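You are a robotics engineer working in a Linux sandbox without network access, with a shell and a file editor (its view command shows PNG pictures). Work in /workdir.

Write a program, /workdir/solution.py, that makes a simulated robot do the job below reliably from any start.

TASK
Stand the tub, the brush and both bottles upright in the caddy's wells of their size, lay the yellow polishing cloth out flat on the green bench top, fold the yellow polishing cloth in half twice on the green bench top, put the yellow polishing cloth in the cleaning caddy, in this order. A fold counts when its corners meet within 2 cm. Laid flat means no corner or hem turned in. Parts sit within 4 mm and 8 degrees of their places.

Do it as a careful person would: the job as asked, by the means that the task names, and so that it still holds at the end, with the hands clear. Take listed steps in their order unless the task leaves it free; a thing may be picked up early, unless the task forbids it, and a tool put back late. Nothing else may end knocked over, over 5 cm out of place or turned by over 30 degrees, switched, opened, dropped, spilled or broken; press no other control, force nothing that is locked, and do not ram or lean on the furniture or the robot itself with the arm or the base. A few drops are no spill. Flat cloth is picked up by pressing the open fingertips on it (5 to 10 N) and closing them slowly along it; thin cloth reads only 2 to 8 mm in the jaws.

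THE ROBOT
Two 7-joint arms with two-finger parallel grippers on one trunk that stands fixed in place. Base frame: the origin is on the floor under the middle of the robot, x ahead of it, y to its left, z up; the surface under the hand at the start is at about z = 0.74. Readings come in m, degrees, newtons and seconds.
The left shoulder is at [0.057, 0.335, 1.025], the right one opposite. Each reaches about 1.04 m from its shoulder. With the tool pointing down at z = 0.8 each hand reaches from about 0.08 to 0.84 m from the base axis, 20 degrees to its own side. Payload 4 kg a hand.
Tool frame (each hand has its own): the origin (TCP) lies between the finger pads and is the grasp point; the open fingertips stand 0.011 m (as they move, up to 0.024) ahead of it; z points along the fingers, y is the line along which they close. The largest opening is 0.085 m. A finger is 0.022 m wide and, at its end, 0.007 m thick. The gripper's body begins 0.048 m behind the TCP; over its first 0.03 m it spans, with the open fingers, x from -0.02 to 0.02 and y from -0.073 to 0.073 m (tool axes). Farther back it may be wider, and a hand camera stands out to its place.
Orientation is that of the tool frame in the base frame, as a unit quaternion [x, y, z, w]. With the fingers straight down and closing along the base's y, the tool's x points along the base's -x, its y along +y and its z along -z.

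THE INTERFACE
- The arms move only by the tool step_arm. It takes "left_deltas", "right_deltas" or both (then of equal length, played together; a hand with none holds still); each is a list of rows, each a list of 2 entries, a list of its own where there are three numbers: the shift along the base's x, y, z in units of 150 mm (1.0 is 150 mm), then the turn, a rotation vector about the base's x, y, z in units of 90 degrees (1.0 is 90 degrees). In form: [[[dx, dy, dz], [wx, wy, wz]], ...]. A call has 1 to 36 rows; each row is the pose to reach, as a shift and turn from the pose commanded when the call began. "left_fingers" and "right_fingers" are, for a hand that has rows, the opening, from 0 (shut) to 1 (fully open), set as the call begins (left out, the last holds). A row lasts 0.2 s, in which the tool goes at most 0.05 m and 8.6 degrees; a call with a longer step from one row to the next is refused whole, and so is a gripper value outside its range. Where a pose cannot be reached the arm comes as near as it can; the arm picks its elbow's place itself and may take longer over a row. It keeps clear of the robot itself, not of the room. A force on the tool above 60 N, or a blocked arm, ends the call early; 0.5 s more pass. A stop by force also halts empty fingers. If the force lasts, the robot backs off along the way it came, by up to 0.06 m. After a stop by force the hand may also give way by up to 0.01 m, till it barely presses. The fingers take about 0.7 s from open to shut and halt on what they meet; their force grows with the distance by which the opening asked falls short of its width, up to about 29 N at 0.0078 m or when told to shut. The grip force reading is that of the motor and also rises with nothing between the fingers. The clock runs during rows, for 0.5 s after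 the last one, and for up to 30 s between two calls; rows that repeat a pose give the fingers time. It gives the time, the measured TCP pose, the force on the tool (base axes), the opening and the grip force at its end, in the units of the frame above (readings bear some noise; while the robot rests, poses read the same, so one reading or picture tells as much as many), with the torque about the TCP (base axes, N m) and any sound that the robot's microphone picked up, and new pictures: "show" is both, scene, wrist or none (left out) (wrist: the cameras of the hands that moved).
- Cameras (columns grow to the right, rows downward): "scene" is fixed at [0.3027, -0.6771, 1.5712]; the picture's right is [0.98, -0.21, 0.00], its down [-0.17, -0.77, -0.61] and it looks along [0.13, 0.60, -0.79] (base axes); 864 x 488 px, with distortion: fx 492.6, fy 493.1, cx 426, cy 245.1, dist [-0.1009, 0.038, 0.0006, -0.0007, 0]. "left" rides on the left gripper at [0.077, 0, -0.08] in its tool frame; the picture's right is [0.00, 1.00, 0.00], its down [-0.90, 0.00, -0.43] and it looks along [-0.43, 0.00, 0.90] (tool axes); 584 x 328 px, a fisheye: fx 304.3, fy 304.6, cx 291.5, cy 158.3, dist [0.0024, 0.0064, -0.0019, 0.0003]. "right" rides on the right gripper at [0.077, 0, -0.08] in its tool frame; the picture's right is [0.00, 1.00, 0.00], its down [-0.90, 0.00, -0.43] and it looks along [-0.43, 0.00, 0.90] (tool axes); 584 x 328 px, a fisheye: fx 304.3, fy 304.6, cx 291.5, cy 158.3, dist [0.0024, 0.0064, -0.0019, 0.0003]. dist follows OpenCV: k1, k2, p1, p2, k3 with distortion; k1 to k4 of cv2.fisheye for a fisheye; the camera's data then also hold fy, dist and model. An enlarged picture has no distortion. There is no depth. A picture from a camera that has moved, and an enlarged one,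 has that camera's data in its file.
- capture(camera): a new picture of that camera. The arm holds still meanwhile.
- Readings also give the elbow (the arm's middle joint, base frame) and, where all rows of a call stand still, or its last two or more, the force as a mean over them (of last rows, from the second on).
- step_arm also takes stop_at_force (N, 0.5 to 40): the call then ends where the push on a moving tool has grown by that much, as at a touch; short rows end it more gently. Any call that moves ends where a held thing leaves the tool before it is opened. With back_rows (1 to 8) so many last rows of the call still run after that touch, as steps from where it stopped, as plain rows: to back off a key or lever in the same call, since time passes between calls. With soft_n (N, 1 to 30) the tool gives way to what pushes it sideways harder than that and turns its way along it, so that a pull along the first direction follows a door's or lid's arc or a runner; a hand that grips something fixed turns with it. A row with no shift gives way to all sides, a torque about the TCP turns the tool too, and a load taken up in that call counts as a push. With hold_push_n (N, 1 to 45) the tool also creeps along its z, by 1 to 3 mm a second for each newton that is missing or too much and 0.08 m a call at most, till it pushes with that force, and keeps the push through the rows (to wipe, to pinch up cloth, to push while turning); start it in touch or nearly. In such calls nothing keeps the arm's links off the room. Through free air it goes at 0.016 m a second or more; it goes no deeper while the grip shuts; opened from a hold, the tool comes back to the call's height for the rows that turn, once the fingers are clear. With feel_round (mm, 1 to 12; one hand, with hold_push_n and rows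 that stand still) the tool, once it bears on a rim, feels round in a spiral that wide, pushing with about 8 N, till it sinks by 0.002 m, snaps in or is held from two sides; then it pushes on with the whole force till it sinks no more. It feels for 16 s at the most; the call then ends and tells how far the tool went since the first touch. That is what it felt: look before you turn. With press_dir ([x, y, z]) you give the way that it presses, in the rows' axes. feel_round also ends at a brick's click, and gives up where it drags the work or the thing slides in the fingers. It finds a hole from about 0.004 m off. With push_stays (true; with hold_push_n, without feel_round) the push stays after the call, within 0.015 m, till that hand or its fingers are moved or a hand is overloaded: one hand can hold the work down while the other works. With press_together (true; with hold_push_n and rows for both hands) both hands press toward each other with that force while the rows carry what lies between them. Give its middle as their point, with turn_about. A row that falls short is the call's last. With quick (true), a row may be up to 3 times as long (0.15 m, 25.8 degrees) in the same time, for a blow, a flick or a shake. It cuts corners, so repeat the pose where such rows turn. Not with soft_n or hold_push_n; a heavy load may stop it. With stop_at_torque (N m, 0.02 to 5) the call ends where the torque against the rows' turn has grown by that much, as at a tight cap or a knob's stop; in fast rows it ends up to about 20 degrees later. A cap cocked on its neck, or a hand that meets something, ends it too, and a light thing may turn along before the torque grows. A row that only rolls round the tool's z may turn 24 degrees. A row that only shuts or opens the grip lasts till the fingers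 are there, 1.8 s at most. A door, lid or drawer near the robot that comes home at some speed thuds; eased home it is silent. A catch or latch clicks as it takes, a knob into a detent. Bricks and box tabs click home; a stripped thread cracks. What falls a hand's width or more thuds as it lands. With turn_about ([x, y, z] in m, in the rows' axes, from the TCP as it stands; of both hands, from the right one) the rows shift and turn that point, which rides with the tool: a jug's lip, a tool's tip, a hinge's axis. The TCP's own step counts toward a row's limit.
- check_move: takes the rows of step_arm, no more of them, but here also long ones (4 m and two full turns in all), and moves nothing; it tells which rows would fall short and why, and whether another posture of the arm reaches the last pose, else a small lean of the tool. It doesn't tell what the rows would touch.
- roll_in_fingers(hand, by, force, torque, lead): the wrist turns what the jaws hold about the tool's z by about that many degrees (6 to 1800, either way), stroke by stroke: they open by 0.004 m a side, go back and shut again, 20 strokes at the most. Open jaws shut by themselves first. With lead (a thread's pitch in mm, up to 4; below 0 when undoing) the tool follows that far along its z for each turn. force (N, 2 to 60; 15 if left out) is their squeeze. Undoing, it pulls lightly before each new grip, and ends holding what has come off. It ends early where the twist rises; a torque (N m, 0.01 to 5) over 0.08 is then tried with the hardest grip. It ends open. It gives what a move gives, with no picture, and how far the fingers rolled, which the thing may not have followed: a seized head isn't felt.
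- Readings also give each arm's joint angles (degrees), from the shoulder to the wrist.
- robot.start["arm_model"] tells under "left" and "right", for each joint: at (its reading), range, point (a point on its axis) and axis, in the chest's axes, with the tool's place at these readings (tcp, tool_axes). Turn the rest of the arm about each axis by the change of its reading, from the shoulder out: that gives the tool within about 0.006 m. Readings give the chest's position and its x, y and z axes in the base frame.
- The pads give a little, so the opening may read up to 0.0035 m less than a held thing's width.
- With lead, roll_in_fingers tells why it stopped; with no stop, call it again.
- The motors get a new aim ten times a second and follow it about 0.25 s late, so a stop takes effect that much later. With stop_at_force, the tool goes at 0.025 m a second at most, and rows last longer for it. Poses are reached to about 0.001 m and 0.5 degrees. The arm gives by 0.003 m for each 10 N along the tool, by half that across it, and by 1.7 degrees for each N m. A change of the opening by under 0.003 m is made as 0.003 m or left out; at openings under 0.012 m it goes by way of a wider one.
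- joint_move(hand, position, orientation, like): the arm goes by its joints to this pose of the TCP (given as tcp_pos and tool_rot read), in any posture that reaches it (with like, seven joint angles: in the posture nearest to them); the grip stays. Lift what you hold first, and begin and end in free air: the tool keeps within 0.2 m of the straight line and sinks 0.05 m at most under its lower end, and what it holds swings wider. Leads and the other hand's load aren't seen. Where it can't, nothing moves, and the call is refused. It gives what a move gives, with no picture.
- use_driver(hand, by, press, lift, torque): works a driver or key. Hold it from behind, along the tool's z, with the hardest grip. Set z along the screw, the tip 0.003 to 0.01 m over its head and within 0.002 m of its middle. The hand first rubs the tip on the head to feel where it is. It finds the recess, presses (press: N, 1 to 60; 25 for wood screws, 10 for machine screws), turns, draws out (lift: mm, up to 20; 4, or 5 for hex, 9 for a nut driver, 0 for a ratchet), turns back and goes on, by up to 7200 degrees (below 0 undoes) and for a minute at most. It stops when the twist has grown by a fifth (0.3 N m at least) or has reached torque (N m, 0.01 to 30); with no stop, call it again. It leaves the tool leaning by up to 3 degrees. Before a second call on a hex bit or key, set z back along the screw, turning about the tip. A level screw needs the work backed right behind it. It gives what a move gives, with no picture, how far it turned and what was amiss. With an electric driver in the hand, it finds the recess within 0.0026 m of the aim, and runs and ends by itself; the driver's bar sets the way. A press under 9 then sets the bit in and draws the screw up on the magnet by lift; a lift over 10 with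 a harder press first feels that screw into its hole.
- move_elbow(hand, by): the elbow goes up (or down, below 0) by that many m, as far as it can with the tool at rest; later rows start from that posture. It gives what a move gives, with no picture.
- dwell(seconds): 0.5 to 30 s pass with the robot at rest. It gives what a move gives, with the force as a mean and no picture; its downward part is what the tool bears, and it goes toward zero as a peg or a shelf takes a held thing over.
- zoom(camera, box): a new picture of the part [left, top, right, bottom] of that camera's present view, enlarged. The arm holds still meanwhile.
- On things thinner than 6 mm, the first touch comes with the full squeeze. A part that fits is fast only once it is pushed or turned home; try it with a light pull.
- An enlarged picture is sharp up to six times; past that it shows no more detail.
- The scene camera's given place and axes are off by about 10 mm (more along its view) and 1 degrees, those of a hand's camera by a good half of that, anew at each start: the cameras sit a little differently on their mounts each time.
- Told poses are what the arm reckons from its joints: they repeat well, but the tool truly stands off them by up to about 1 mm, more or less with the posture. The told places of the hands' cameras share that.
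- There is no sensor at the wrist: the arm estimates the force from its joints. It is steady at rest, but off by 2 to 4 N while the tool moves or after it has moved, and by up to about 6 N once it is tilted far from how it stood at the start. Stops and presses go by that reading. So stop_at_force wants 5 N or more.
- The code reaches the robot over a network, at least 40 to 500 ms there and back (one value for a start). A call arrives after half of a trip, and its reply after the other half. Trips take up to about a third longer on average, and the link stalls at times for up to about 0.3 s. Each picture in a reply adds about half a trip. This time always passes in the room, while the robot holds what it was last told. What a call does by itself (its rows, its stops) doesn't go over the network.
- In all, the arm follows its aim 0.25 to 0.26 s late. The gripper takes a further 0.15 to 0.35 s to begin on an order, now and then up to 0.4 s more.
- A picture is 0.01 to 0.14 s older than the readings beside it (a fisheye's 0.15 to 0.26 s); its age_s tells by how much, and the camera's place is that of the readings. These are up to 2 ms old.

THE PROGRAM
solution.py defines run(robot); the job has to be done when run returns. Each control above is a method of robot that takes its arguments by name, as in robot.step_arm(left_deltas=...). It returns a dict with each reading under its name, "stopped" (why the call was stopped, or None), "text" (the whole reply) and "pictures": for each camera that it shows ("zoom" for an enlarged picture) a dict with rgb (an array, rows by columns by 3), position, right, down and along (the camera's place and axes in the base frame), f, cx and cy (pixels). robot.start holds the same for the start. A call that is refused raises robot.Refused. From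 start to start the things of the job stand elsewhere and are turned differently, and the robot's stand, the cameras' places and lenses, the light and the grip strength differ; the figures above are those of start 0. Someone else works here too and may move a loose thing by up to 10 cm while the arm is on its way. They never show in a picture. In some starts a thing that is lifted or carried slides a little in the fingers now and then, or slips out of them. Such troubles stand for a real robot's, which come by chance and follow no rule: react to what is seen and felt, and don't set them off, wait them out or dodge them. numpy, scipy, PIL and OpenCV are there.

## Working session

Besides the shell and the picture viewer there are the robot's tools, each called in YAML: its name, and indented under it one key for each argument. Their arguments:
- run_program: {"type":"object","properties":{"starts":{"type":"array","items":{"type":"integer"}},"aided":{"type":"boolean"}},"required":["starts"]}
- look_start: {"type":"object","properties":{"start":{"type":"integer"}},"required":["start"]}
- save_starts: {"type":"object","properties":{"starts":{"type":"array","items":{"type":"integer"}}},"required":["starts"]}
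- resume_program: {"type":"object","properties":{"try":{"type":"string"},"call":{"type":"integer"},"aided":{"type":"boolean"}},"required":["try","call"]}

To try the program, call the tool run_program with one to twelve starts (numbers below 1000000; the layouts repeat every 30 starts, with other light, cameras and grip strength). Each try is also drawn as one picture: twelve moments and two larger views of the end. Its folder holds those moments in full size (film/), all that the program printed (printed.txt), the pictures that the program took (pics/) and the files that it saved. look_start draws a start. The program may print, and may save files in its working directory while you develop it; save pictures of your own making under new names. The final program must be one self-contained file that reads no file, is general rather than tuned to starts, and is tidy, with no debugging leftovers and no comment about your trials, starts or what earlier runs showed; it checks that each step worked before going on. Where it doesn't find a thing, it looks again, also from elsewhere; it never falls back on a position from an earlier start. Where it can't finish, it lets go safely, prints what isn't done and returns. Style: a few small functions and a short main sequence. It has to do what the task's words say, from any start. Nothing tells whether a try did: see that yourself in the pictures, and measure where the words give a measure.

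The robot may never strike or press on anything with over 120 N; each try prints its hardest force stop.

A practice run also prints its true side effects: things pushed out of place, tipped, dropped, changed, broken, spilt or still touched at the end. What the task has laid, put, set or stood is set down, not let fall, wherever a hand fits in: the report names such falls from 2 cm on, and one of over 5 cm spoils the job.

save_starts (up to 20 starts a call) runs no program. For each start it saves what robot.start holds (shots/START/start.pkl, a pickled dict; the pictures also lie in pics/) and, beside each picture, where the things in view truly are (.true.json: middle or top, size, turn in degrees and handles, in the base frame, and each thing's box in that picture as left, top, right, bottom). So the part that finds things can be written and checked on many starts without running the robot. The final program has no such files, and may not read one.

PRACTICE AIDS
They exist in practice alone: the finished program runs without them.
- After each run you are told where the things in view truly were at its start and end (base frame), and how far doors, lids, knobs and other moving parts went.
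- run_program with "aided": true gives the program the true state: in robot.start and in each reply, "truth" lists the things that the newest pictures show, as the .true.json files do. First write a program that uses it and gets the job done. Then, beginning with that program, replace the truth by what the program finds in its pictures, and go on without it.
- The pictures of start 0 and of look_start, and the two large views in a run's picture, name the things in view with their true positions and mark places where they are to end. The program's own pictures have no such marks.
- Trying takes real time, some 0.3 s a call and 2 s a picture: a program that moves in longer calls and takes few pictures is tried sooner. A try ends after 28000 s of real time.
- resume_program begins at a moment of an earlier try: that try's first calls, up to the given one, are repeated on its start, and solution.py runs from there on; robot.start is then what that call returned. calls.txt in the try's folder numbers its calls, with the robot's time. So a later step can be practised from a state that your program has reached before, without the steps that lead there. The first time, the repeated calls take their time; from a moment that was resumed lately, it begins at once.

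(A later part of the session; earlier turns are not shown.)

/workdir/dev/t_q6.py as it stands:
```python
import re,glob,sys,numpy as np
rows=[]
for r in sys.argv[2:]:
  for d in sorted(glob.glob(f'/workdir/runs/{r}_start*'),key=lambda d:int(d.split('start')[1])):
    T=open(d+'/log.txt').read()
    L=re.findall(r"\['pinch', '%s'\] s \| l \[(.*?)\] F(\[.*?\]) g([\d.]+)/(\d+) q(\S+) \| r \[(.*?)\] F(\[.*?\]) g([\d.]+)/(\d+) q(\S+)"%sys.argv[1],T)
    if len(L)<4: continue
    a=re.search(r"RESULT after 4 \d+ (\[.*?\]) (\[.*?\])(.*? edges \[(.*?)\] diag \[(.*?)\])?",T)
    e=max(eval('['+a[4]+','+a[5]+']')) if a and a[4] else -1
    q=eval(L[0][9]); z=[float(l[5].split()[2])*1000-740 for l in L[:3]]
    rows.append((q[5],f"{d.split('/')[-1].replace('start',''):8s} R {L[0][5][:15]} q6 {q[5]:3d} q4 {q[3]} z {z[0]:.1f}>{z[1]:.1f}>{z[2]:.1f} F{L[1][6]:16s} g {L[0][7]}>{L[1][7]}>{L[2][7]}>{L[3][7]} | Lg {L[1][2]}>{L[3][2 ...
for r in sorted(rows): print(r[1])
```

```bash
cd /workdir; cat runs/056_start177/printed.txt | cut -c1-200 | tail -30; for s in 174 175 183 176 190; do echo == $s; grep -E "RESULT (after|variant|forced|  in)|Trying" runs/056_start$s/log.txt | cut -c1-200; done; python3 dev/t_c3.py 056; python3 dev/t_l2.py 056;  python3 dev/t_q6.py fold_again 056
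```

```text
== 174
RESULT   in well tub 0.92
RESULT   in well dropper bottle 0.27
RESULT   in well brush 0.42
RESULT   in well spray bottle 0.71
RESULT after 0 30 [167 235 231  42] [24 41 25 19] TRUE open 0.25 top 0.803 edges [125, 94, 188, 138] diag [157, 213] z [0, 0, 0, 0]
RESULT after 1 32 [302 309 313 309] [ 3  4  7 13] TRUE open 0.96 top 0.755 edges [312, 313, 305, 289] diag [442, 420] z [0, 0, 8, 0]
RESULT after 2 33 [316 312 311 311] [2 6 6 5] TRUE open 0.99 top 0.751 edges [309, 313, 308, 311] diag [441, 436] z [0, 0, 9, 0]
RESULT after 3 34 [158 312 156 321] [1 1 7 6] TRUE open 0.52 top 0.756 edges [4, 316, 4, 316] diag [318, 313] z [3, 1, 2, 2]
RESULT after 4 38 [154 158 159 161] [1 3 4 1] TRUE open 0.26 top 0.762 edges [4, 13, 3, 14] diag [11, 15] z [2, 7, 9, 0]
RESULT after 5 42 [192 129 155 189] [10  5  3 43] TRUE open 0.25 top 0.796 edges [22, 13, 69, 41] diag [62, 28] z [42, 55, 31, 44]
RESULT   in caddy [-27 -73] [152 115]
Trying again: a pinch took no cloth
RESULT after 0 46 [200 161 157 135] [17  3  3  8] TRUE open 0.24 top 0.803 edges [21, 17, 75, 45] diag [66, 31] z [49, 62, 7, 36]
Trying again: a pinch took no cloth
RESULT after 0 49 [204 167 159 149] [17  4  3 21] TRUE open 0.26 top 0.796 edges [20, 15, 73, 44] diag [64, 31] z [40, 55, 4, 28]
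RESULT after 0 52 [157 208 172 198] [11 23 16 28] TRUE open 0.29 top 0.783 edges [171, 137, 163, 124] diag [227, 47] z [3, 0, 1, 3]
RESULT after 1 56 [222 219 180 189] [26 13  5 17] TRUE open 0.43 top 0.778 edges [145, 262, 175, 164] diag [308, 163] z [0, 1, 4, 11]
RESULT after 1 60 [225 278 182 235] [50 10 10 26] TRUE open 0.49 top 0.784 edges [201, 177, 194, 233] diag [284, 278] z [9, 22, 0, 43]
RESULT after 1 62 [280 269 319 239] [12 10 11 14] TRUE open 0.76 top 0.778 edges [238, 254, 215, 306] diag [365, 354] z [37, 28, 0, 0]
RESULT after 2 63 [313 308 311 313] [ 4 10  8 19] TRUE open 0.97 top 0.753 edges [298, 294, 284, 310] diag [437, 401] z [0, 0, 0, 0]
RESULT after 2 64 [311 308 316 311] [ 8  4  5 22] TRUE open 0.98 top 0.755 edges [299, 293, 288, 315] diag [436, 409] z [2, 0, 0, 0]
RESULT after 2 65 [316 312 312 310] [ 5  7  5 19] TRUE open 0.99 top 0.752 edges [303, 296, 290, 312] diag [441, 407] z [0, 0, 0, 0]
RESULT after 1 67 [312 272 317 256] [ 6  5 18 10] TRUE open 0.82 top 0.765 edges [215, 297, 217, 295] diag [383, 350] z [13, 17, 3, 2]
RESULT after 2 68 [314 275 313 288] [ 8  8 23  4] TRUE open 0.89 top 0.767 edges [262, 296, 267, 300] diag [410, 387] z [5, 11, 1, 21]
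RESULT after 2 69 [316 313 314 310] [ 7  4 15  3] TRUE open 0.99 top 0.769 edges [303, 299, 294, 301] diag [441, 403] z [6, 12, 0, 28]
RESULT after 2 70 [318 295 309 301] [ 8  5 20  4] TRUE open 0.93 top 0.767 edges [293, 282, 285, 305] diag [433, 389] z [15, 9, 0, 26]
RESULT after 1 74 [235 288 310 264] [ 6  8 17 17] TRUE open 0.76 top 0.77 edges [258, 228, 252, 312] diag [378, 360] z [19, 9, 0, 0]
RESULT after 2 75 [318 310 305 304] [ 6  8  6 20] TRUE open 0.95 top 0.755 edges [306, 290, 279, 310] diag [430, 407] z [0, 0, 4, 0]
RESULT after 2 76 [312 307 315 309] [ 5  3  4 19] TRUE open 0.98 top 0.751 edges [308, 285, 292, 316] diag [439, 408] z [1, 0, 0, 0]
RESULT after 2 77 [317 309 313 307] [ 4  5  6 19] TRUE open 0.98 top 0.754 edges [307, 292, 284, 314] diag [437, 409] z [0, 0, 1, 0]
Trying again: a pinch took no cloth
RESULT after 1 79 [318 311 310 298] [ 4  5  7 20] TRUE open 0.96 top 0.755 edges [313, 291, 275, 309] diag [432, 407] z [0, 0, 0, 0]
== 175
RESULT   in well tub 0.89
RESULT   in well dropper bottle 0.27
RESULT   in well brush 0.46
RESULT   in well spray bottle 0.69
RESULT after 0 30 [165 230 227  46] [23 36 24 19] TRUE open 0.25 top 0.803 edges [125, 94, 188, 138] diag [157, 213] z [0, 0, 0, 0]
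RESULT after 1 32 [287 286 316 310] [ 6  4 10 12] TRUE open 0.92 top 0.774 edges [314, 314, 284, 262] diag [414, 412] z [0, 0, 33, 0]
RESULT after 2 33 [313 310 311 312] [4 6 6 4] TRUE open 0.98 top 0.755 edges [310, 313, 305, 307] diag [440, 433] z [0, 1, 13, 0]
RESULT after 3 34 [156 312 155 320] [1 1 8 5] TRUE open 0.52 top 0.756 edges [7, 316, 5, 313] diag [319, 311] z [2, 1, 3, 3]
RESULT after 4 38 [156 158 157 157] [1 2 2 2] TRUE open 0.27 top 0.758 edges [7, 11, 9, 16] diag [14, 16] z [2, 13, 11, 0]
Trying again: stopped in row 26 (right hand): the held thing left the tool; the commanded pose is now the measured one
RESULT after 5 41 [178 106 153  82] [15  4  4  8] TRUE open 0.16 top 0.796 edges [56, 15, 19, 88] diag [31, 70] z [0, 0, 0, 0]
RESULT   in caddy [ 98 -29] [200 145]
RESULT after 0 45 [120 187  81 186] [ 7 17  7 41] TRUE open 0.18 top 0.803 edges [33, 130, 12, 146] diag [119, 155] z [3, 0, 0, 13]
RESULT after 1 49 [271  80 183 336] [ 23  25  13 104] TRUE open 0.36 top 0.786 edges [200, 179, 99, 103] diag [267, 105] z [0, 0, 0, 17]
RESULT after 1 51 [194 278 128 221] [13 29 15 29] TRUE open 0.4 top 0.783 edges [256, 166, 258, 36] diag [282, 251] z [2, 0, 30, 20]
Trying again: a pinch took no cloth
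RESULT after 1 53 [201 271 122 219] [ 7 30 14 27] TRUE open 0.4 top 0.783 edges [243, 167, 251, 40] diag [270, 248] z [1, 0, 2, 13]
RESULT after 0 56 [ 93 188 150 171] [15 40 15 19] TRUE open 0.2 top 0.811 edges [64, 150, 75, 39] diag [97, 88] z [0, 1, 15, 0]
RESULT after 1 58 [231 359 215 137] [26 40 22 39] TRUE open 0.46 top 0.783 edges [82, 98, 250, 297] diag [266, 180] z [6, 18, 9, 13]
RESULT after 1 60 [246 318 121 241] [15 13  6 18] TRUE open 0.49 top 0.769 edges [238, 110, 174, 297] diag [245, 165] z [1, 21, 3, 23]
RESULT after 1 63 [284 187 141 139] [23  8 31 37] TRUE open 0.3 top 0.785 edges [175, 190, 236, 198] diag [267, 39] z [8, 0, 12, 0]
RESULT after 0 65 [ 87 220 127 229] [33 16 17 17] TRUE open 0.24 top 0.797 edges [64, 163, 72, 177] diag [231, 105] z [0, 5, 11, 0]
RESULT after 1 69 [170 289 211 235] [23 23 20 19] TRUE open 0.49 top 0.782 edges [96, 199, 130, 229] diag [275, 202] z [14, 0, 2, 15]
RESULT after 1 71 [257 264 175 192] [29 14 12 22] TRUE open 0.47 top 0.776 edges [201, 184, 240, 154] diag [354, 139] z [1, 12, 6, 0]
RESULT after 1 74 [208 249 267 246] [17 12 27  9] TRUE open 0.6 top 0.773 edges [216, 232, 215, 178] diag [362, 207] z [0, 0, 1, 21]
RESULT after 0 76 [141 244  87 253] [16 12 26 33] TRUE open 0.28 top 0.786 edges [129, 56, 121, 177] diag [129, 90] z [0, 32, 13, 6]
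Trying again: a pose was out of reach
RESULT after 1 78 [142 280 159 263] [15 21 13 26] TRUE open 0.37 top 0.789 edges [138, 158, 188, 105] diag [53, 292] z [13, 0, 0, 9]
Trying again: a pinch took no cloth
RESULT after 1 80 [152 298 135 259] [31 27 14 22] TRUE open 0.37 top 0.776 edges [143, 149, 206, 84] diag [79, 286] z [13, 0, 0, 9]
RESULT after 1 84 [203 250 320 277] [28 14 20 17] TRUE open 0.66 top 0.785 edges [247, 295, 218, 104] diag [311, 264] z [0, 19, 44, 1]
RESULT after 2 85 [295 298 301 315] [10  8 10  7] TRUE open 0.91 top 0.765 edges [280, 296, 296, 303] diag [422, 408] z [0, 24, 5, 1]
RESULT after 2 86 [305 291 316 309] [ 7  4 10  6] TRUE open 0.94 top 0.759 edges [284, 308, 297, 301] diag [434, 407] z [1, 18, 2, 1]
== 183
RESULT   in well tub 0.95
RESULT   in well dropper bottle 0.26
RESULT   in well brush 0.39
RESULT   in well spray bottle 0.72
RESULT after 0 29 [168 222 216  52] [24 27 22 20] TRUE open 0.25 top 0.803 edges [125, 94, 188, 138] diag [157, 213] z [0, 0, 0, 0]
RESULT after 1 33 [304 305 309 308] [ 2  4  8 12] TRUE open 0.96 top 0.755 edges [312, 311, 304, 298] diag [445, 421] z [0, 0, 9, 0]
RESULT after 2 34 [313 309 309 312] [3 6 7 5] TRUE open 0.98 top 0.751 edges [310, 312, 306, 312] diag [444, 432] z [0, 0, 2, 0]
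RESULT after 3 35 [310 154 320 156] [1 7 6 2] TRUE open 0.52 top 0.756 edges [6, 316, 5, 316] diag [320, 311] z [1, 2, 3, 1]
RESULT after 4 39 [162 155 155 158] [2 2 3 6] TRUE open 0.27 top 0.754 edges [6, 8, 6, 14] diag [13, 11] z [2, 6, 10, 0]
RESULT after 5 43 [174 143 152 138] [6 8 3 4] TRUE open 0.23 top 0.788 edges [6, 12, 15, 31] diag [28, 16] z [47, 38, 27, 45]
RESULT   in caddy [-30 -70] [112 111]
== 176
RESULT   in well tub 0.93
RESULT   in well dropper bottle 0.35
RESULT   in well brush 0.45
RESULT   in well spray bottle 0.71
RESULT after 0 30 [170 222 216  49] [24 26 23 20] TRUE open 0.25 top 0.803 edges [125, 94, 188, 138] diag [157, 213] z [0, 0, 0, 0]
RESULT after 1 32 [284 287 318 311] [ 6  4 11 13] TRUE open 0.91 top 0.772 edges [313, 314, 276, 262] diag [409, 411] z [0, 0, 31, 0]
RESULT after 2 35 [314 310 312 313] [4 6 5 4] TRUE open 0.99 top 0.752 edges [312, 312, 307, 307] diag [441, 434] z [0, 1, 11, 0]
RESULT after 3 36 [157 313 155 320] [2 1 8 4] TRUE open 0.52 top 0.755 edges [6, 315, 4, 314] diag [318, 311] z [3, 1, 2, 3]
RESULT after 4 40 [160 160 158 160] [6 2 3 2] TRUE open 0.27 top 0.759 edges [6, 9, 3, 14] diag [11, 13] z [2, 11, 13, 0]
RESULT after 5 44 [163 138 158 142] [1 4 4 6] TRUE open 0.23 top 0.783 edges [5, 17, 18, 8] diag [3, 16] z [28, 41, 29, 26]
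RESULT   in caddy [-31 -79] [113  93]
== 190
RESULT   in well tub 0.93
RESULT   in well dropper bottle 0.45
RESULT   in well brush 0.45
RESULT   in well spray bottle 0.68
RESULT after 0 30 [170 222 217  49] [24 28 22 20] TRUE open 0.25 top 0.803 edges [125, 94, 188, 138] diag [157, 213] z [0, 0, 0, 0]
RESULT after 1 32 [284 294 313 320] [15  4  8  7] TRUE open 0.93 top 0.774 edges [316, 313, 253, 271] diag [391, 419] z [7, 0, 26, 0]
RESULT after 2 33 [314 311 310 311] [5 6 7 5] TRUE open 1.0 top 0.752 edges [308, 312, 305, 310] diag [440, 432] z [1, 0, 3, 0]
RESULT after 3 34 [157 312 155 321] [1 1 7 6] TRUE open 0.52 top 0.755 edges [6, 317, 6, 316] diag [322, 311] z [1, 1, 2, 1]
RESULT after 4 38 [165 159 157 159] [6 2 4 4] TRUE open 0.28 top 0.757 edges [6, 10, 4, 12] diag [12, 12] z [2, 11, 11, 1]
RESULT after 5 42 [170 146 158 141] [2 3 4 5] TRUE open 0.24 top 0.782 edges [3, 9, 17, 14] diag [13, 12] z [36, 41, 30, 34]
RESULT   in caddy [-40 -72] [106 105]
056_174 p1 z3  0 e03 312 e23 290| flat z[0 0 9 0]      e03 309 e23 311 e12 308| f1 c3-c0[-2  3]    c2-c1[-2  3]    z[3 1 2 2]     |  16  69
056_168 p1 z3  0 e03 314 e23 283| flat z[0 0 8 0]      e03 309 e23 311 e12 308| f1 c3-c0[-3  4]    c2-c1[-5  2]    z[2 0 0 2]     |  12  14
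056_176 p1 z3  0 e03 313 e23 262| flat z[ 0  1 11  0]  e03 312 e23 307 e12 307| f1 c3-c0[-3  4]    c2-c1[-2  3]    z[3 1 2 3]     |  14  18
056_179 p1 z3  0 e03 312 e23 265| flat z[ 0  0 10  0]  e03 312 e23 309 e12 308| f1 c3-c0[-3  4]    c2-c1[-5  2]    z[3 1 2 3]     |  16  12
056_190 p1 z3  0 e03 316 e23 271| flat z[1 0 3 0]      e03 308 e23 310 e12 305| f1 c3-c0[-5  3]    c2-c1[-4  4]    z[1 1 2 1]     |  13  17
056_183 p1 z3  0 e03 312 e23 299| flat z[0 0 2 0]      e03 310 e23 312 e12 306| f1 c3-c0[-4  4]    c2-c1[-4  2]    z[1 2 3 1]     |  15  31
056_186 p1 z3  0 e03 312 e23 286| flat z[ 0  0 10  0]  e03 311 e23 310 e12 308| f1 c3-c0[-4  4]    c2-c1[-4  2]    z[2 0 0 2]     |  12  10
056_167 p1 z3  0 e03 312 e23 250| flat z[ 0  2 10  0]  e03 312 e23 307 e12 306| f1 c3-c0[-4  5]    c2-c1[-1  2]    z[1 1 3 2]     |  14  14
056_178 p1 z3  0 e03 313 e23 288| flat z[ 0  1 12  0]  e03 312 e23 311 e12 307| f1 c3-c0[-4  5]    c2-c1[-4  0]    z[2 1 0 2]     |  18  11
056_175 p1 z3  0 e03 314 e23 263| flat z[ 0  1 13  0]  e03 310 e23 307 e12 305| f1 c3-c0[-5  5]    c2-c1[-2  4]    z[2 1 3 3]     |  16  88
056_173 p1 z3  0 e03 315 e23 283| flat z[ 0  0 11  0]  e03 310 e23 309 e12 307| f1 c3-c0[-6  5]    c2-c1[-3  1]    z[1 0 0 1]     |  16  19
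056_168  n5 L( 15.4, 13.0,z 24.7) F[0.1,-0.4,6.7]   g39.6>2.2>2.2/39 q7   -2> 123 R(   8,  32) open 0.86 e12 312 e23 235
056_167  n5 L( 15.5, 13.6,z 24.4) F[0.2,0.5,6.3]    g39.2>1.9>1.9/33 q7    4> 124 R(   8,  30) open 0.91 e12 314 e23 264
056_176  n5 L( 16.3, 14.2,z 24.7) F[-0.2,-0.7,5.1]  g39.2>2.0>2.0/25 q7   11> 121 R(   8,  31) open 0.91 e12 314 e23 276
056_175  n5 L( 13.2, 14.2,z 24.7) F[-2.5,0.7,5.7]   g42.1>2.1>2.1/36 q7    8> 117 R(   6,  31) open 0.92 e12 314 e23 284
056_178  n5 L( 15.2, 15.3,z 24.6) F[-2.1,0.9,7.5]   g39.2>1.9>1.9/38 q7    7> 123 R(   8,  32) open 0.92 e12 312 e23 255
056_173  n5 L( 13.2, 11.7,z 24.6) F[0.8,-0.8,6.0]   g39.6>2.2>2.2/39 q7   -4> 124 R(   7,  31) open 0.93 e12 312 e23 263
056_179  n5 L( 16.2, 11.9,z 23.6) F[1.5,4.3,7.5]    g39.6>2.1>2.1/37 q7    5> 124 R(   9,  30) open 0.93 e12 311 e23 277
056_190  n5 L( 16.5, 13.0,z 24.6) F[1.9,3.4,8.4]    g39.6>2.0>2.0/32 q7   -8> 123 R(   9,  31) open 0.93 e12 313 e23 253
056_186  n5 L( 15.0, 10.6,z 24.2) F[1.5,-0.6,4.5]   g39.7>1.9>1.9/41 q7    9> 123 R(   7,  29) open 0.95 e12 312 e23 306
056_174  n5 L( 15.9, 15.9,z 26.0) F[-0.9,1.9,6.4]   g39.6>1.9>1.9/22 q7    9> 115 R(   9,  30) open 0.96 e12 313 e23 305
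056_183  n5 L( 17.8, 12.0,z 24.2) F[-0.4,1.0,5.4]   g39.7>2.4>2.4/29 q7    8> 122 R(  10,  30) open 0.96 e12 311 e23 304
056_174  R  0.3321 -0.2628 q6   6 q4 140 z 26.6>23.4>22.5 F[0.7,-0.7,5.5]   g 42.5>44.0>44.0>12.6 | Lg 43.3>11.5 err 15 [154 158 159 161]
056_175  R  0.3298 -0.2442 q6   7 q4 140 z 27.6>23.8>23.3 F[-0.1,0.9,5.6]   g 42.3>42.3>42.8>10.8 | Lg 42.1>10.3 err 16 [156 158 157 157]
056_176  R  0.3314 -0.1761 q6  12 q4 134 z 26.9>23.2>23.9 F[0.6,-0.1,6.3]   g 42.4>42.8>34.4>10.8 | Lg 42.4>12.5 err 14 [160 160 158 160]
056_168  R  0.3287 -0.1396 q6  14 q4 131 z 26.4>23.5>23.1 F[-0.6,1.1,7.0]   g 42.5>42.5>43.2>3.2 | Lg 42.1>4.3 err 12 [159 158 156 159]
056_183  R  0.3275 -0.1477 q6  14 q4 132 z 26.6>24.4>24.0 F[1.1,-0.8,6.0]   g 41.9>41.9>42.9>3.2 | Lg 43.2>11.2 err 14 [162 155 155 158]
056_186  R  0.3274 -0.1408 q6  14 q4 131 z 26.7>23.7>23.6 F[0.8,-0.2,8.9]   g 41.9>42.4>42.9>3.2 | Lg 41.9>3.5 err 12 [156 157 156 158]
056_178  R  0.329  -0.1393 q6  15 q4 131 z 27.6>23.5>23.3 F[-0.9,-1.9,7.9]  g 42.4>42.9>42.9>10.4 | Lg 42.4>3.2 err 18 [158 160 157 159]
056_167  R  0.331  -0.0995 q6  18 q4 126 z 27.1>23.8>23.4 F[0.1,0.0,6.1]    g 42.4>42.4>42.9>9.7 | Lg 42.1>11.6 err 13 [164 159 156 160]
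056_179  R  0.3279 -0.0886 q6  19 q4 125 z 26.8>23.5>23.1 F[-0.9,-0.2,7.8]  g 42.1>42.3>42.8>3.9 | Lg 42.8>3.9 err 16 [165 157 158 161]
056_190  R  0.328  -0.0521 q6  22 q4 120 z 27.1>23.7>23.4 F[-1.8,-0.5,8.2]  g 42.5>42.9>43.1>4.4 | Lg 42.0>4.8 err 12 [165 159 157 159]
056_173  R  0.3287 -0.0502 q6  23 q4 120 z 27.0>24.0>23.2 F[-0.9,-0.8,6.4]  g 42.5>42.8>43.2>10.4 | Lg 42.1>8.3 err 15 [161 159 158 160]
```

```bash
cd /workdir && grep -vE "^#" runs/056_start177/log.txt | cut -c1-220; tail -3 runs/056_start177/printed.txt | cut -c1-300; ls runs/056_start177 | head -40; for s in 174 175 183; do echo == $s; grep -A22 "RESULT after 4" runs/056_start$s/log.txt | head -24 | sed 's/q\[[^]]*\]//g' | cut -c1-200; done
```

```text
RESULT mount right 13 False inf
RESULT mount right 13 False inf
RESULT mount right 13 False inf
Not done: standing the items in their wells; laying out, folding and stowing the cloth (the right camera could not be calibrated).
001_search.pkl
002_calibrate.pkl
003_calibrate.pkl
004_calibrate.pkl
005_calibrate.pkl
006_search.pkl
007_calibrate.pkl
008_calibrate.pkl
009_calibrate.pkl
010_calibrate.pkl
011_search.pkl
012_calibrate.pkl
013_calibrate.pkl
014_calibrate.pkl
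015_calibrate.pkl
calls.txt
film
film.png
log.txt
pics
printed.txt
solution.py
== 174
RESULT after 4 38 [154 158 159 161] [1 3 4 1] TRUE open 0.26 top 0.762 edges [4, 13, 3, 14] diag [11, 15] z [2, 7, 9, 0]
#173 777s t=392.4 ['swing', 'park'] j | r [ 0.45   -0.5002  1.0435] F[3.6,2.1,-1.6] g84.7/0 
#174 781s t=396.0 ['search', 'locate_caddy'] s | l [0.4901 0.0597 1.1608] F[-2.2,0.2,-0.8] g0.0/18 
#175 pic 39 left ['search', 'locate_caddy'] [[0.599, -0.382, 0.743], [0.611, -0.384, 0.748], [0.608, -0.383, 0.75], [0.598, -0.378, 0.741]] 0.762 0.26
#176 790s t=402.7 ['pinch', 'stow'] s | l [ 0.5324 -0.2097  0.7668] F[-1.4,-0.2,1.6] g70.7/0  | r [ 0.4913 -0.3294  0.7655] F[1.1,0.0,-1.0] g69.9/0 
#177 797s t=404.6 ['pinch', 'stow'] s | l [ 0.5351 -0.2117  0.7579] F[-2.3,1.0,9.6] g73.3/4  | r [ 0.4943 -0.3299  0.756 ] F[5.0,-1.0,8.6] g73.6/4 
#178 820s t=408.4 ['pinch', 'stow'] s | l [ 0.5349 -0.2135  0.7679] F[-2.0,-0.6,13.5] g8.9/6  | r [ 0.4919 -0.3281  0.7681] F[-2.6,1.6,23.1] g15.2/12 
#179 829s t=409.7 ['pinch', 'stow'] s | l [ 0.5323 -0.2107  0.7683] F[-2.1,-2.8,3.3] g8.1/5  | r [ 0.4908 -0.3286  0.7704] F[2.3,1.1,2.7] g11.8/14 
RESULT   pinched [0.0081, 0.0118]
#180 863s t=415.5 ['carry', 'stow'] s | l [0.6867 0.1642 0.9433] F[-1.9,-2.4,-0.7] g7.8/4  | r [0.6861 0.0405 0.942 ] F[3.4,0.0,-0.8] g11.8/14 
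#181 891s t=420.4 ['carry', 'stow'] s | l [0.5517 0.1714 0.7775] F[-2.4,1.1,0.4] g7.8/4  | r [0.5523 0.0471 0.7781] F[2.0,-1.0,-0.5] g8.5/2 
#182 pic 40 right ['stow', 'stow_cloth'] [[0.682, 0.081, 0.773], [0.688, 0.083, 0.785], [0.642, 0.029, 0.776], [0.67, 0.063, 0.778]] 0.792 0.21
#183 901s t=422.2 ['stow', 'stow_cloth'] s | l [0.5517 0.1714 0.7774] F[-2.6,1.0,0.1] g40.3/0  | r [0.5522 0.0471 0.7781] F[2.0,-1.1,-0.7] g40.3/0 
#184 905s t=423.2 ['stow', 'stow_cloth'] s | l [0.5523 0.1714 0.7934] F[-3.0,1.3,-0.8] g40.7/0  | r [0.5526 0.0477 0.7945] F[2.6,1.0,-0.5] g40.3/0 
#185 911s t=425.0 ['stow', 'stow_cloth'] s | l [0.5016 0.1717 0.7933] F[-1.7,-1.5,-1.7] g40.7/0  | r [0.5019 0.0475 0.7944] F[3.7,-0.2,-1.1] g40.3/0 
#186 914s t=426.6 ['rise', 'survey'] s | l [0.5018 0.1716 0.9542] F[-1.2,-1.0,0.7] g40.7/0  | r [0.5023 0.0476 0.9542] F[1.5,-0.9,-3.0] g40.3/0 
#187 921s t=433.9 ['swing', 'park'] j | l [0.4498 0.4999 1.0442] F[-0.2,-1.7,-0.3] g40.7/0 
#188 928s t=441.0 ['swing', 'survey'] j | r [ 0.4404 -0.2903  1.2201] F[1.0,-0.2,-1.8] g40.3/0 
#189 929s t=442.9 ['search', 'survey'] s | r [ 0.4401 -0.2901  1.2205] F[1.0,-0.2,-1.9] g85.1/0 
#190 pic 41 right ['search', 'survey'] [[0.679, 0.079, 0.783], [0.683, 0.081, 0.796], [0.645, 0.028, 0.772], [0.666, 0.061, 0.785]] 0.796 0.25
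#191 933s t=445.3 ['swing', 'park'] j | r [ 0.45   -0.5006  1.0434] F[4.8,1.3,-1.2] g85.1/0 
#192 936s t=448.8 ['swing', 'survey'] j | l [0.559  0.1244 1.0003] F[-2.8,-0.2,-1.2] g40.7/0 
#193 938s t=450.2 ['search', 'survey'] s | l [0.5587 0.1254 1.0012] F[-2.0,0.5,-0.9] g85.1/0 
== 175
RESULT after 4 38 [156 158 157 157] [1 2 2 2] TRUE open 0.27 top 0.758 edges [7, 11, 9, 16] diag [14, 16] z [2, 13, 11, 0]
#173 835s t=424.0 ['swing', 'park'] j | r [ 0.4496 -0.5006  1.044 ] F[0.5,0.6,0.4] g84.9/0 
#174 839s t=427.5 ['search', 'locate_caddy'] s | l [0.4462 0.0796 1.1608] F[-0.7,0.7,-0.4] g0.0/24 
#175 pic 39 left ['search', 'locate_caddy'] [[0.591, -0.369, 0.743], [0.594, -0.37, 0.754], [0.601, -0.364, 0.752], [0.589, -0.362, 0.741]] 0.758 0.27
#176 851s t=435.3 ['pinch', 'stow'] s | l [ 0.5328 -0.1914  0.7651] F[-0.7,-0.2,0.8] g69.9/0  | r [ 0.4829 -0.3038  0.765 ] F[0.3,-0.3,-0.8] g69.9/0 
#177 858s t=436.8 ['pinch', 'stow'] s | l [ 0.5359 -0.1933  0.7574] F[0.3,1.1,9.1] g71.3/3  | r [ 0.4872 -0.3048  0.7567] F[1.4,-0.9,9.2] g72.0/4 
#178 883s t=440.2 ['pinch', 'stow'] s | l [ 0.5335 -0.1964  0.7675] F[-0.9,-1.6,13.7] g9.9/18  | r [ 0.4848 -0.3027  0.7672] F[-3.7,3.0,20.3] g11.3/17 
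#179 890s t=441.1 ['pinch', 'stow'] s | l [ 0.5324 -0.1937  0.7706] F[-1.7,-2.4,2.1] g8.0/11  | r [ 0.4836 -0.3039  0.7695] F[-0.4,0.6,0.0] g8.7/14 
RESULT   pinched [0.008, 0.0087]
#180 931s t=447.9 ['carry', 'stow'] s | l [0.6448 0.1803 0.9408] F[-1.2,0.1,-0.3] g6.4/4  | r [0.6448 0.059  0.9438] F[0.8,0.2,0.8] g6.0/0 
   TEXT ['stopped in row 26 (right hand): the held thing left the tool; the commanded pose is now the measured one']
Trying again: stopped in row 26 (right hand): the held thing left the tool; the commanded pose is now the measured one
#181 939s t=449.4 ['trail', 'let_go'] s | l [0.6448 0.1803 0.9408] F[-1.3,0.1,-0.1] g40.5/0 
#182 941s t=450.4 ['rise', 'swing'] s | l [0.6446 0.1804 0.9536] F[0.2,0.1,-0.8] g40.5/0 
#183 949s t=458.1 ['swing', 'park'] j | l [0.4496 0.4996 1.044 ] F[-1.1,0.6,1.1] g40.5/0 
#184 957s t=466.1 ['trail', 'let_go'] s | r [ 0.4891 -0.1119  1.2238] F[-0.8,0.7,0.7] g6.0/0 
#185 959s t=467.1 ['trail', 'let_go'] s | r [ 0.4881 -0.1144  1.2239] F[0.4,0.8,-0.8] g6.0/0 
   TEXT ['right hand out of reach, approached as far as the arm can: row 1 (row 1: joint 6 at its end (1 is at the shoulder); short by 0.003 m and 2.0 degrees)']
#186 960s t=468.5 ['let_go', 'stow_cloth'] s | l [0.4497 0.4996 1.0439] F[-0.7,0.9,1.5] g40.5/0  | r [ 0.488  -0.1141  1.2238] F[0.4,0.3,-1.0] g40.0/0 
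#187 963s t=471.3 ['swing', 'survey'] j | r [ 0.4396 -0.2701  1.2208] F[0.0,0.5,-0.1] g40.0/0 
#188 965s t=472.9 ['search', 'survey'] s | r [ 0.4406 -0.2703  1.2202] F[0.4,2.1,-0.6] g84.9/0 
#189 pic 40 right ['search', 'survey'] [[0.667, 0.132, 0.741], [0.682, 0.131, 0.741], [0.694, 0.116, 0.741], [0.618, 0.161, 0.741]] 0.796 0.16
#190 969s t=475.9 ['swing', 'park'] j | r [ 0.4501 -0.5004  1.0438] F[0.0,1.0,0.3] g84.9/0 
== 183
RESULT after 4 39 [162 155 155 158] [2 2 3 6] TRUE open 0.27 top 0.754 edges [6, 8, 6, 14] diag [13, 11] z [2, 6, 10, 0]
#177 835s t=434.9 ['swing', 'park'] j | r [ 0.4496 -0.5006  1.0444] F[1.2,-0.7,0.9] g84.8/0 
#178 838s t=438.1 ['search', 'locate_caddy'] s | l [0.5015 0.168  1.1606] F[-0.5,0.0,0.2] g0.0/24 
#179 pic 40 left ['search', 'locate_caddy'] [[0.589, -0.278, 0.743], [0.582, -0.28, 0.747], [0.578, -0.278, 0.751], [0.587, -0.272, 0.741]] 0.754 0.27
#180 849s t=445.5 ['pinch', 'stow'] s | l [ 0.5128 -0.1048  0.7651] F[-0.8,1.3,1.8] g70.7/0  | r [ 0.4736 -0.2177  0.7651] F[1.8,-0.1,0.3] g70.1/0 
#181 857s t=447.7 ['pinch', 'stow'] s | l [ 0.5152 -0.1057  0.7571] F[0.0,1.6,7.4] g72.0/2  | r [ 0.4774 -0.2185  0.7582] F[2.2,-2.3,12.5] g71.5/5 
#182 881s t=451.7 ['pinch', 'stow'] s | l [ 0.5177 -0.1089  0.7666] F[1.8,-1.2,14.7] g7.2/10  | r [ 0.4745 -0.2158  0.769 ] F[-0.6,0.8,14.1] g9.1/17 
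#183 887s t=452.9 ['pinch', 'stow'] s | l [ 0.5131 -0.1055  0.7676] F[-0.2,-1.4,3.1] g6.7/8  | r [ 0.4737 -0.2184  0.7741] F[-0.3,-0.9,2.0] g7.2/11 
RESULT   pinched [0.0067, 0.0072]
#184 929s t=459.2 ['carry', 'stow'] s | l [0.6921 0.2711 0.9406] F[-1.5,-0.3,2.1] g6.7/8  | r [0.6922 0.1516 0.9414] F[0.8,-0.8,1.4] g7.2/10 
#185 957s t=463.6 ['carry', 'stow'] s | l [0.5598 0.2768 0.7806] F[-0.5,-1.7,0.4] g6.7/9  | r [0.56   0.1575 0.7813] F[0.4,1.2,3.3] g7.2/10 
#186 pic 41 right ['stow', 'stow_cloth'] [[0.656, 0.15, 0.789], [0.649, 0.144, 0.78], [0.642, 0.135, 0.769], [0.657, 0.156, 0.787]] 0.792 0.18
#187 971s t=466.2 ['stow', 'stow_cloth'] s | l [0.5599 0.2772 0.7804] F[-1.1,-0.2,1.1] g39.7/0  | r [0.56   0.1574 0.781 ] F[0.5,0.1,2.7] g40.0/0 
#188 976s t=467.4 ['stow', 'stow_cloth'] s | l [0.5603 0.2781 0.7961] F[-1.3,-0.4,-0.6] g39.7/0  | r [0.5609 0.1568 0.7977] F[1.2,0.1,1.5] g40.0/0 
#189 981s t=469.4 ['stow', 'stow_cloth'] s | l [0.5103 0.2776 0.7965] F[0.6,0.5,0.2] g39.7/0  | r [0.5104 0.1569 0.7973] F[1.1,-0.1,0.8] g40.0/0 
#190 983s t=471.1 ['rise', 'survey'] s | l [0.5099 0.2773 0.9535] F[0.9,0.2,-0.3] g39.7/0  | r [0.5105 0.1565 0.9535] F[0.3,-1.2,1.4] g40.0/0 
#191 988s t=477.8 ['swing', 'park'] j | l [0.45   0.5    1.0446] F[-0.3,-0.3,0.5] g39.7/0 
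#192 995s t=484.5 ['swing', 'survey'] j | r [ 0.4404 -0.18    1.2204] F[0.8,0.1,2.3] g40.0/0 
#193 997s t=486.8 ['search', 'survey'] s | r [ 0.4405 -0.1798  1.2204] F[0.9,0.1,2.2] g85.1/0 
#194 pic 42 right ['search', 'survey'] [[0.656, 0.151, 0.788], [0.649, 0.145, 0.779], [0.642, 0.136, 0.768], [0.657, 0.157, 0.786]] 0.788 0.23
#195 1002s t=490.8 ['swing', 'park'] j | r [ 0.4499 -0.5     1.0437] F[0.6,0.6,0.9] g85.1/0 
#196 1005s t=494.1 ['swing', 'survey'] j | l [0.5438 0.2202 1.0008] F[-0.8,1.1,0.1] g39.7/0 
#197 1007s t=496.2 ['search', 'survey'] s | l [0.5437 0.2203 1.0008] F[-0.6,0.8,0.0] g85.1/0 
```

```bash
cd /workdir && cat dev/t_st.py; python3 dev/t_st.py 056 055 054 052 051; sed -n 140,260p src/b_pic.py
```

```text
# corner trace during the stow relative to the right hand's fingertips, in the caddy frame (far, left, up); order c0(bottom outer) c3 c2 c1
import re,glob,sys,numpy as np
for d in sorted(glob.glob(f'/workdir/runs/{sys.argv[1]}_start*'),key=lambda d:int(d.split('start')[1])):
    if len(sys.argv)>2 and sys.argv[2]!='*' and d.split('start')[1] not in sys.argv[2].split(','): continue
    T=open(d+'/log.txt').read(); i=max(T.rfind('RESULT after 4'),T.rfind('f2 done'))
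    if i<0 or 'hem_stow' in T: continue
    print('==',d.split('start')[1],*re.findall(r'RESULT variant (.*)',T)); H=None; last=None
    for l in T[T.rfind(' pic ',0,i)-5:].split('\n'):
        m=re.search(r"\| l \[(.*?)\] F(\[.*?\]) (g\S+).*\| r \[(.*?)\] F(\[.*?\]) (g\S+)",l)
        if m: H=np.array(m[4].split(),float); g=(m[3],m[6])
        m=re.search(r"pic \d+ \w+ \['(\w+)'.*?(\[\[.*?\]\])",l)
        if m:
            C=np.array(eval(m[2]))[[0,3,2,1]]
            if last is not None and np.abs(C-last).max()<.0015: continue
            last=C; o=H-[0,0,.024] if H is not None else C.mean(0)*[1,1,0]+[0,0,.74]; D=np.int32(np.round(1000*(C-o)))
            print('  ',m[1].ljust(12),'x',D[:,0],'y',D[:,1],'dz',D[:,2],'z',np.int32(np.round(1000*(C[:,2]-.74))),'max %d'%(1000*max(np.linalg.norm(p-q) for p in C for q in C)),g if H is not None else '')
        if all(find_well(picture, item.radius + PLAY, caddy.well(item), 0.018)[1] > 0.6 for item in ITEMS):
            return caddy


def fit_mount(sightings):
    """The camera mount's error that agrees best with (picture, item, pixel) sightings of wells, and the misfit."""
    def misfit(p):
        wells = dict(zip(ITEMS, p[6:].reshape(-1, 2)))
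        errors = [Picture(raw, p[:6]).pixel(np.r_[wells[item], RIM]) - pixel for raw, item, pixel in sightings]
        return np.r_[np.ravel(errors) / 0.3, p[:3] / 0.005, p[3:6] / 0.01]

    guess = {item: Picture(raw).on_level(pixel, RIM) for raw, item, pixel in sightings}
    fit = least_squares(misfit, np.r_[np.zeros(6), np.ravel([guess[item] for item in ITEMS])], loss="soft_l1", x_scale=0.01)
    return fit.x[:6], 0.3 * np.abs(fit.fun[:-6]).max()


def largest_blob(mask):
    count, labels, stats, _ = cv2.connectedComponentsWithStats(mask.astype(np.uint8))
    return labels == (1 + np.argmax(stats[1:, cv2.CC_STAT_AREA]) if count > 1 else -1)


def silhouette(picture, item, foot, axis=(0, 0, 1), sunk=0):
    """Mask of the item's coloured part, were its foot there, its axis that way and so much of it hidden."""
    turn = Rotation.align_vectors([axis], [(0, 0, 1)])[0]
    rims = [(*(item.radius * unit(a)), z) for a in range(0, 360, 20) for z in (sunk, item.body)]
    hull = cv2.convexHull(np.int32(picture.pixel(foot + turn.apply(rims)) * 16))
    return cv2.fillConvexPoly(np.zeros(picture.clear.shape, np.uint8), hull, 1, shift=4) > 0


def item_mask(picture, item):
    mask = picture.mask(item.name) * picture.over_bench
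    cloth = largest_blob(picture.mask("cloth"))
    if cloth.sum() > 300:
        mask *= cv2.morphologyEx(np.uint8(cloth), cv2.MORPH_CLOSE, np.ones((15, 15))) == 0
    return largest_blob(cv2.morphologyEx(mask, cv2.MORPH_OPEN, np.ones((3, 3))))


def spot_item(picture, item):
    """Rough place of the item, or None."""
    rows, columns = np.nonzero(item_mask(picture, item))
    if len(rows) > 25:
        xy = picture.on_level([columns.mean(), rows.mean()], FLOOR + item.body / 2)
        expected = (2 * item.radius * picture.raw["f"] / norm(picture.position - np.r_[xy, FLOOR])) ** 2
        return xy if len(rows) > 0.25 * expected else None


def sight_item(picture, item, near, low=FLOOR + 0.008):
    """The vertical plane through the camera and a standing item's axis, as (normal, offset)."""
    normal = across(direction(near - picture.position[:2]))
    offsets = np.arange(-0.04, 0.04, 0.0001)
    line = (near + offsets[:, None] * normal)[None]
    profile = np.mean([picture.sample(picture.rgb, line, z)[0] for z in low + np.arange(0, 0.025, 0.002)], axis=0)
    chroma = np.log(profile + 20)
    chroma -= 0.7 * chroma.mean(axis=1, keepdims=True)
    edge = norm(np.gradient(cv2.GaussianBlur(chroma, (1, 0), 0, sigmaY=5), axis=0))
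    half = round(item.radius / 0.0001)
    pairs = np.sqrt(edge[:-2 * half] * edge[2 * half:]) * (np.abs(offsets[half:-half]) < 0.008)
    middle = np.argmax(pairs) + half
    flanks = [at - 10 + np.argmax(edge[at - 10:at + 11]) for at in (middle - half, middle + half)]
    return normal, normal @ near + offsets[flanks].mean()


def overlap(picture, item, foot, axis=(0, 0, 1)):
    seen, model = item_mask(picture, item), silhouette(picture, item, foot, axis)
    return (seen & model).sum() / max((seen | model).sum(), 1)


def stands_in_well(picture, item, caddy):
    expected = silhouette(picture, item, np.r_[caddy.well(item), FLOOR], sunk=RIM - FLOOR)
    print("RESULT   in well", item.name, "%.2f" % (picture.mask(item.name)[expected].sum() / expected.sum()))  # DEV
    return picture.mask(item.name)[expected].sum() > 0.1 * expected.sum()


def measure_slide(picture, item, foot):
    """How far below that place the foot of the held item is, from the end that shows beyond the fingertips."""
    votes = 2 * picture.mask(item.name)[:195] - 1
    return max(np.arange(-0.004, 0.045, 0.001), key=lambda slide: votes[silhouette(picture, item, foot - [0, 0, slide])[:195]].sum())
```

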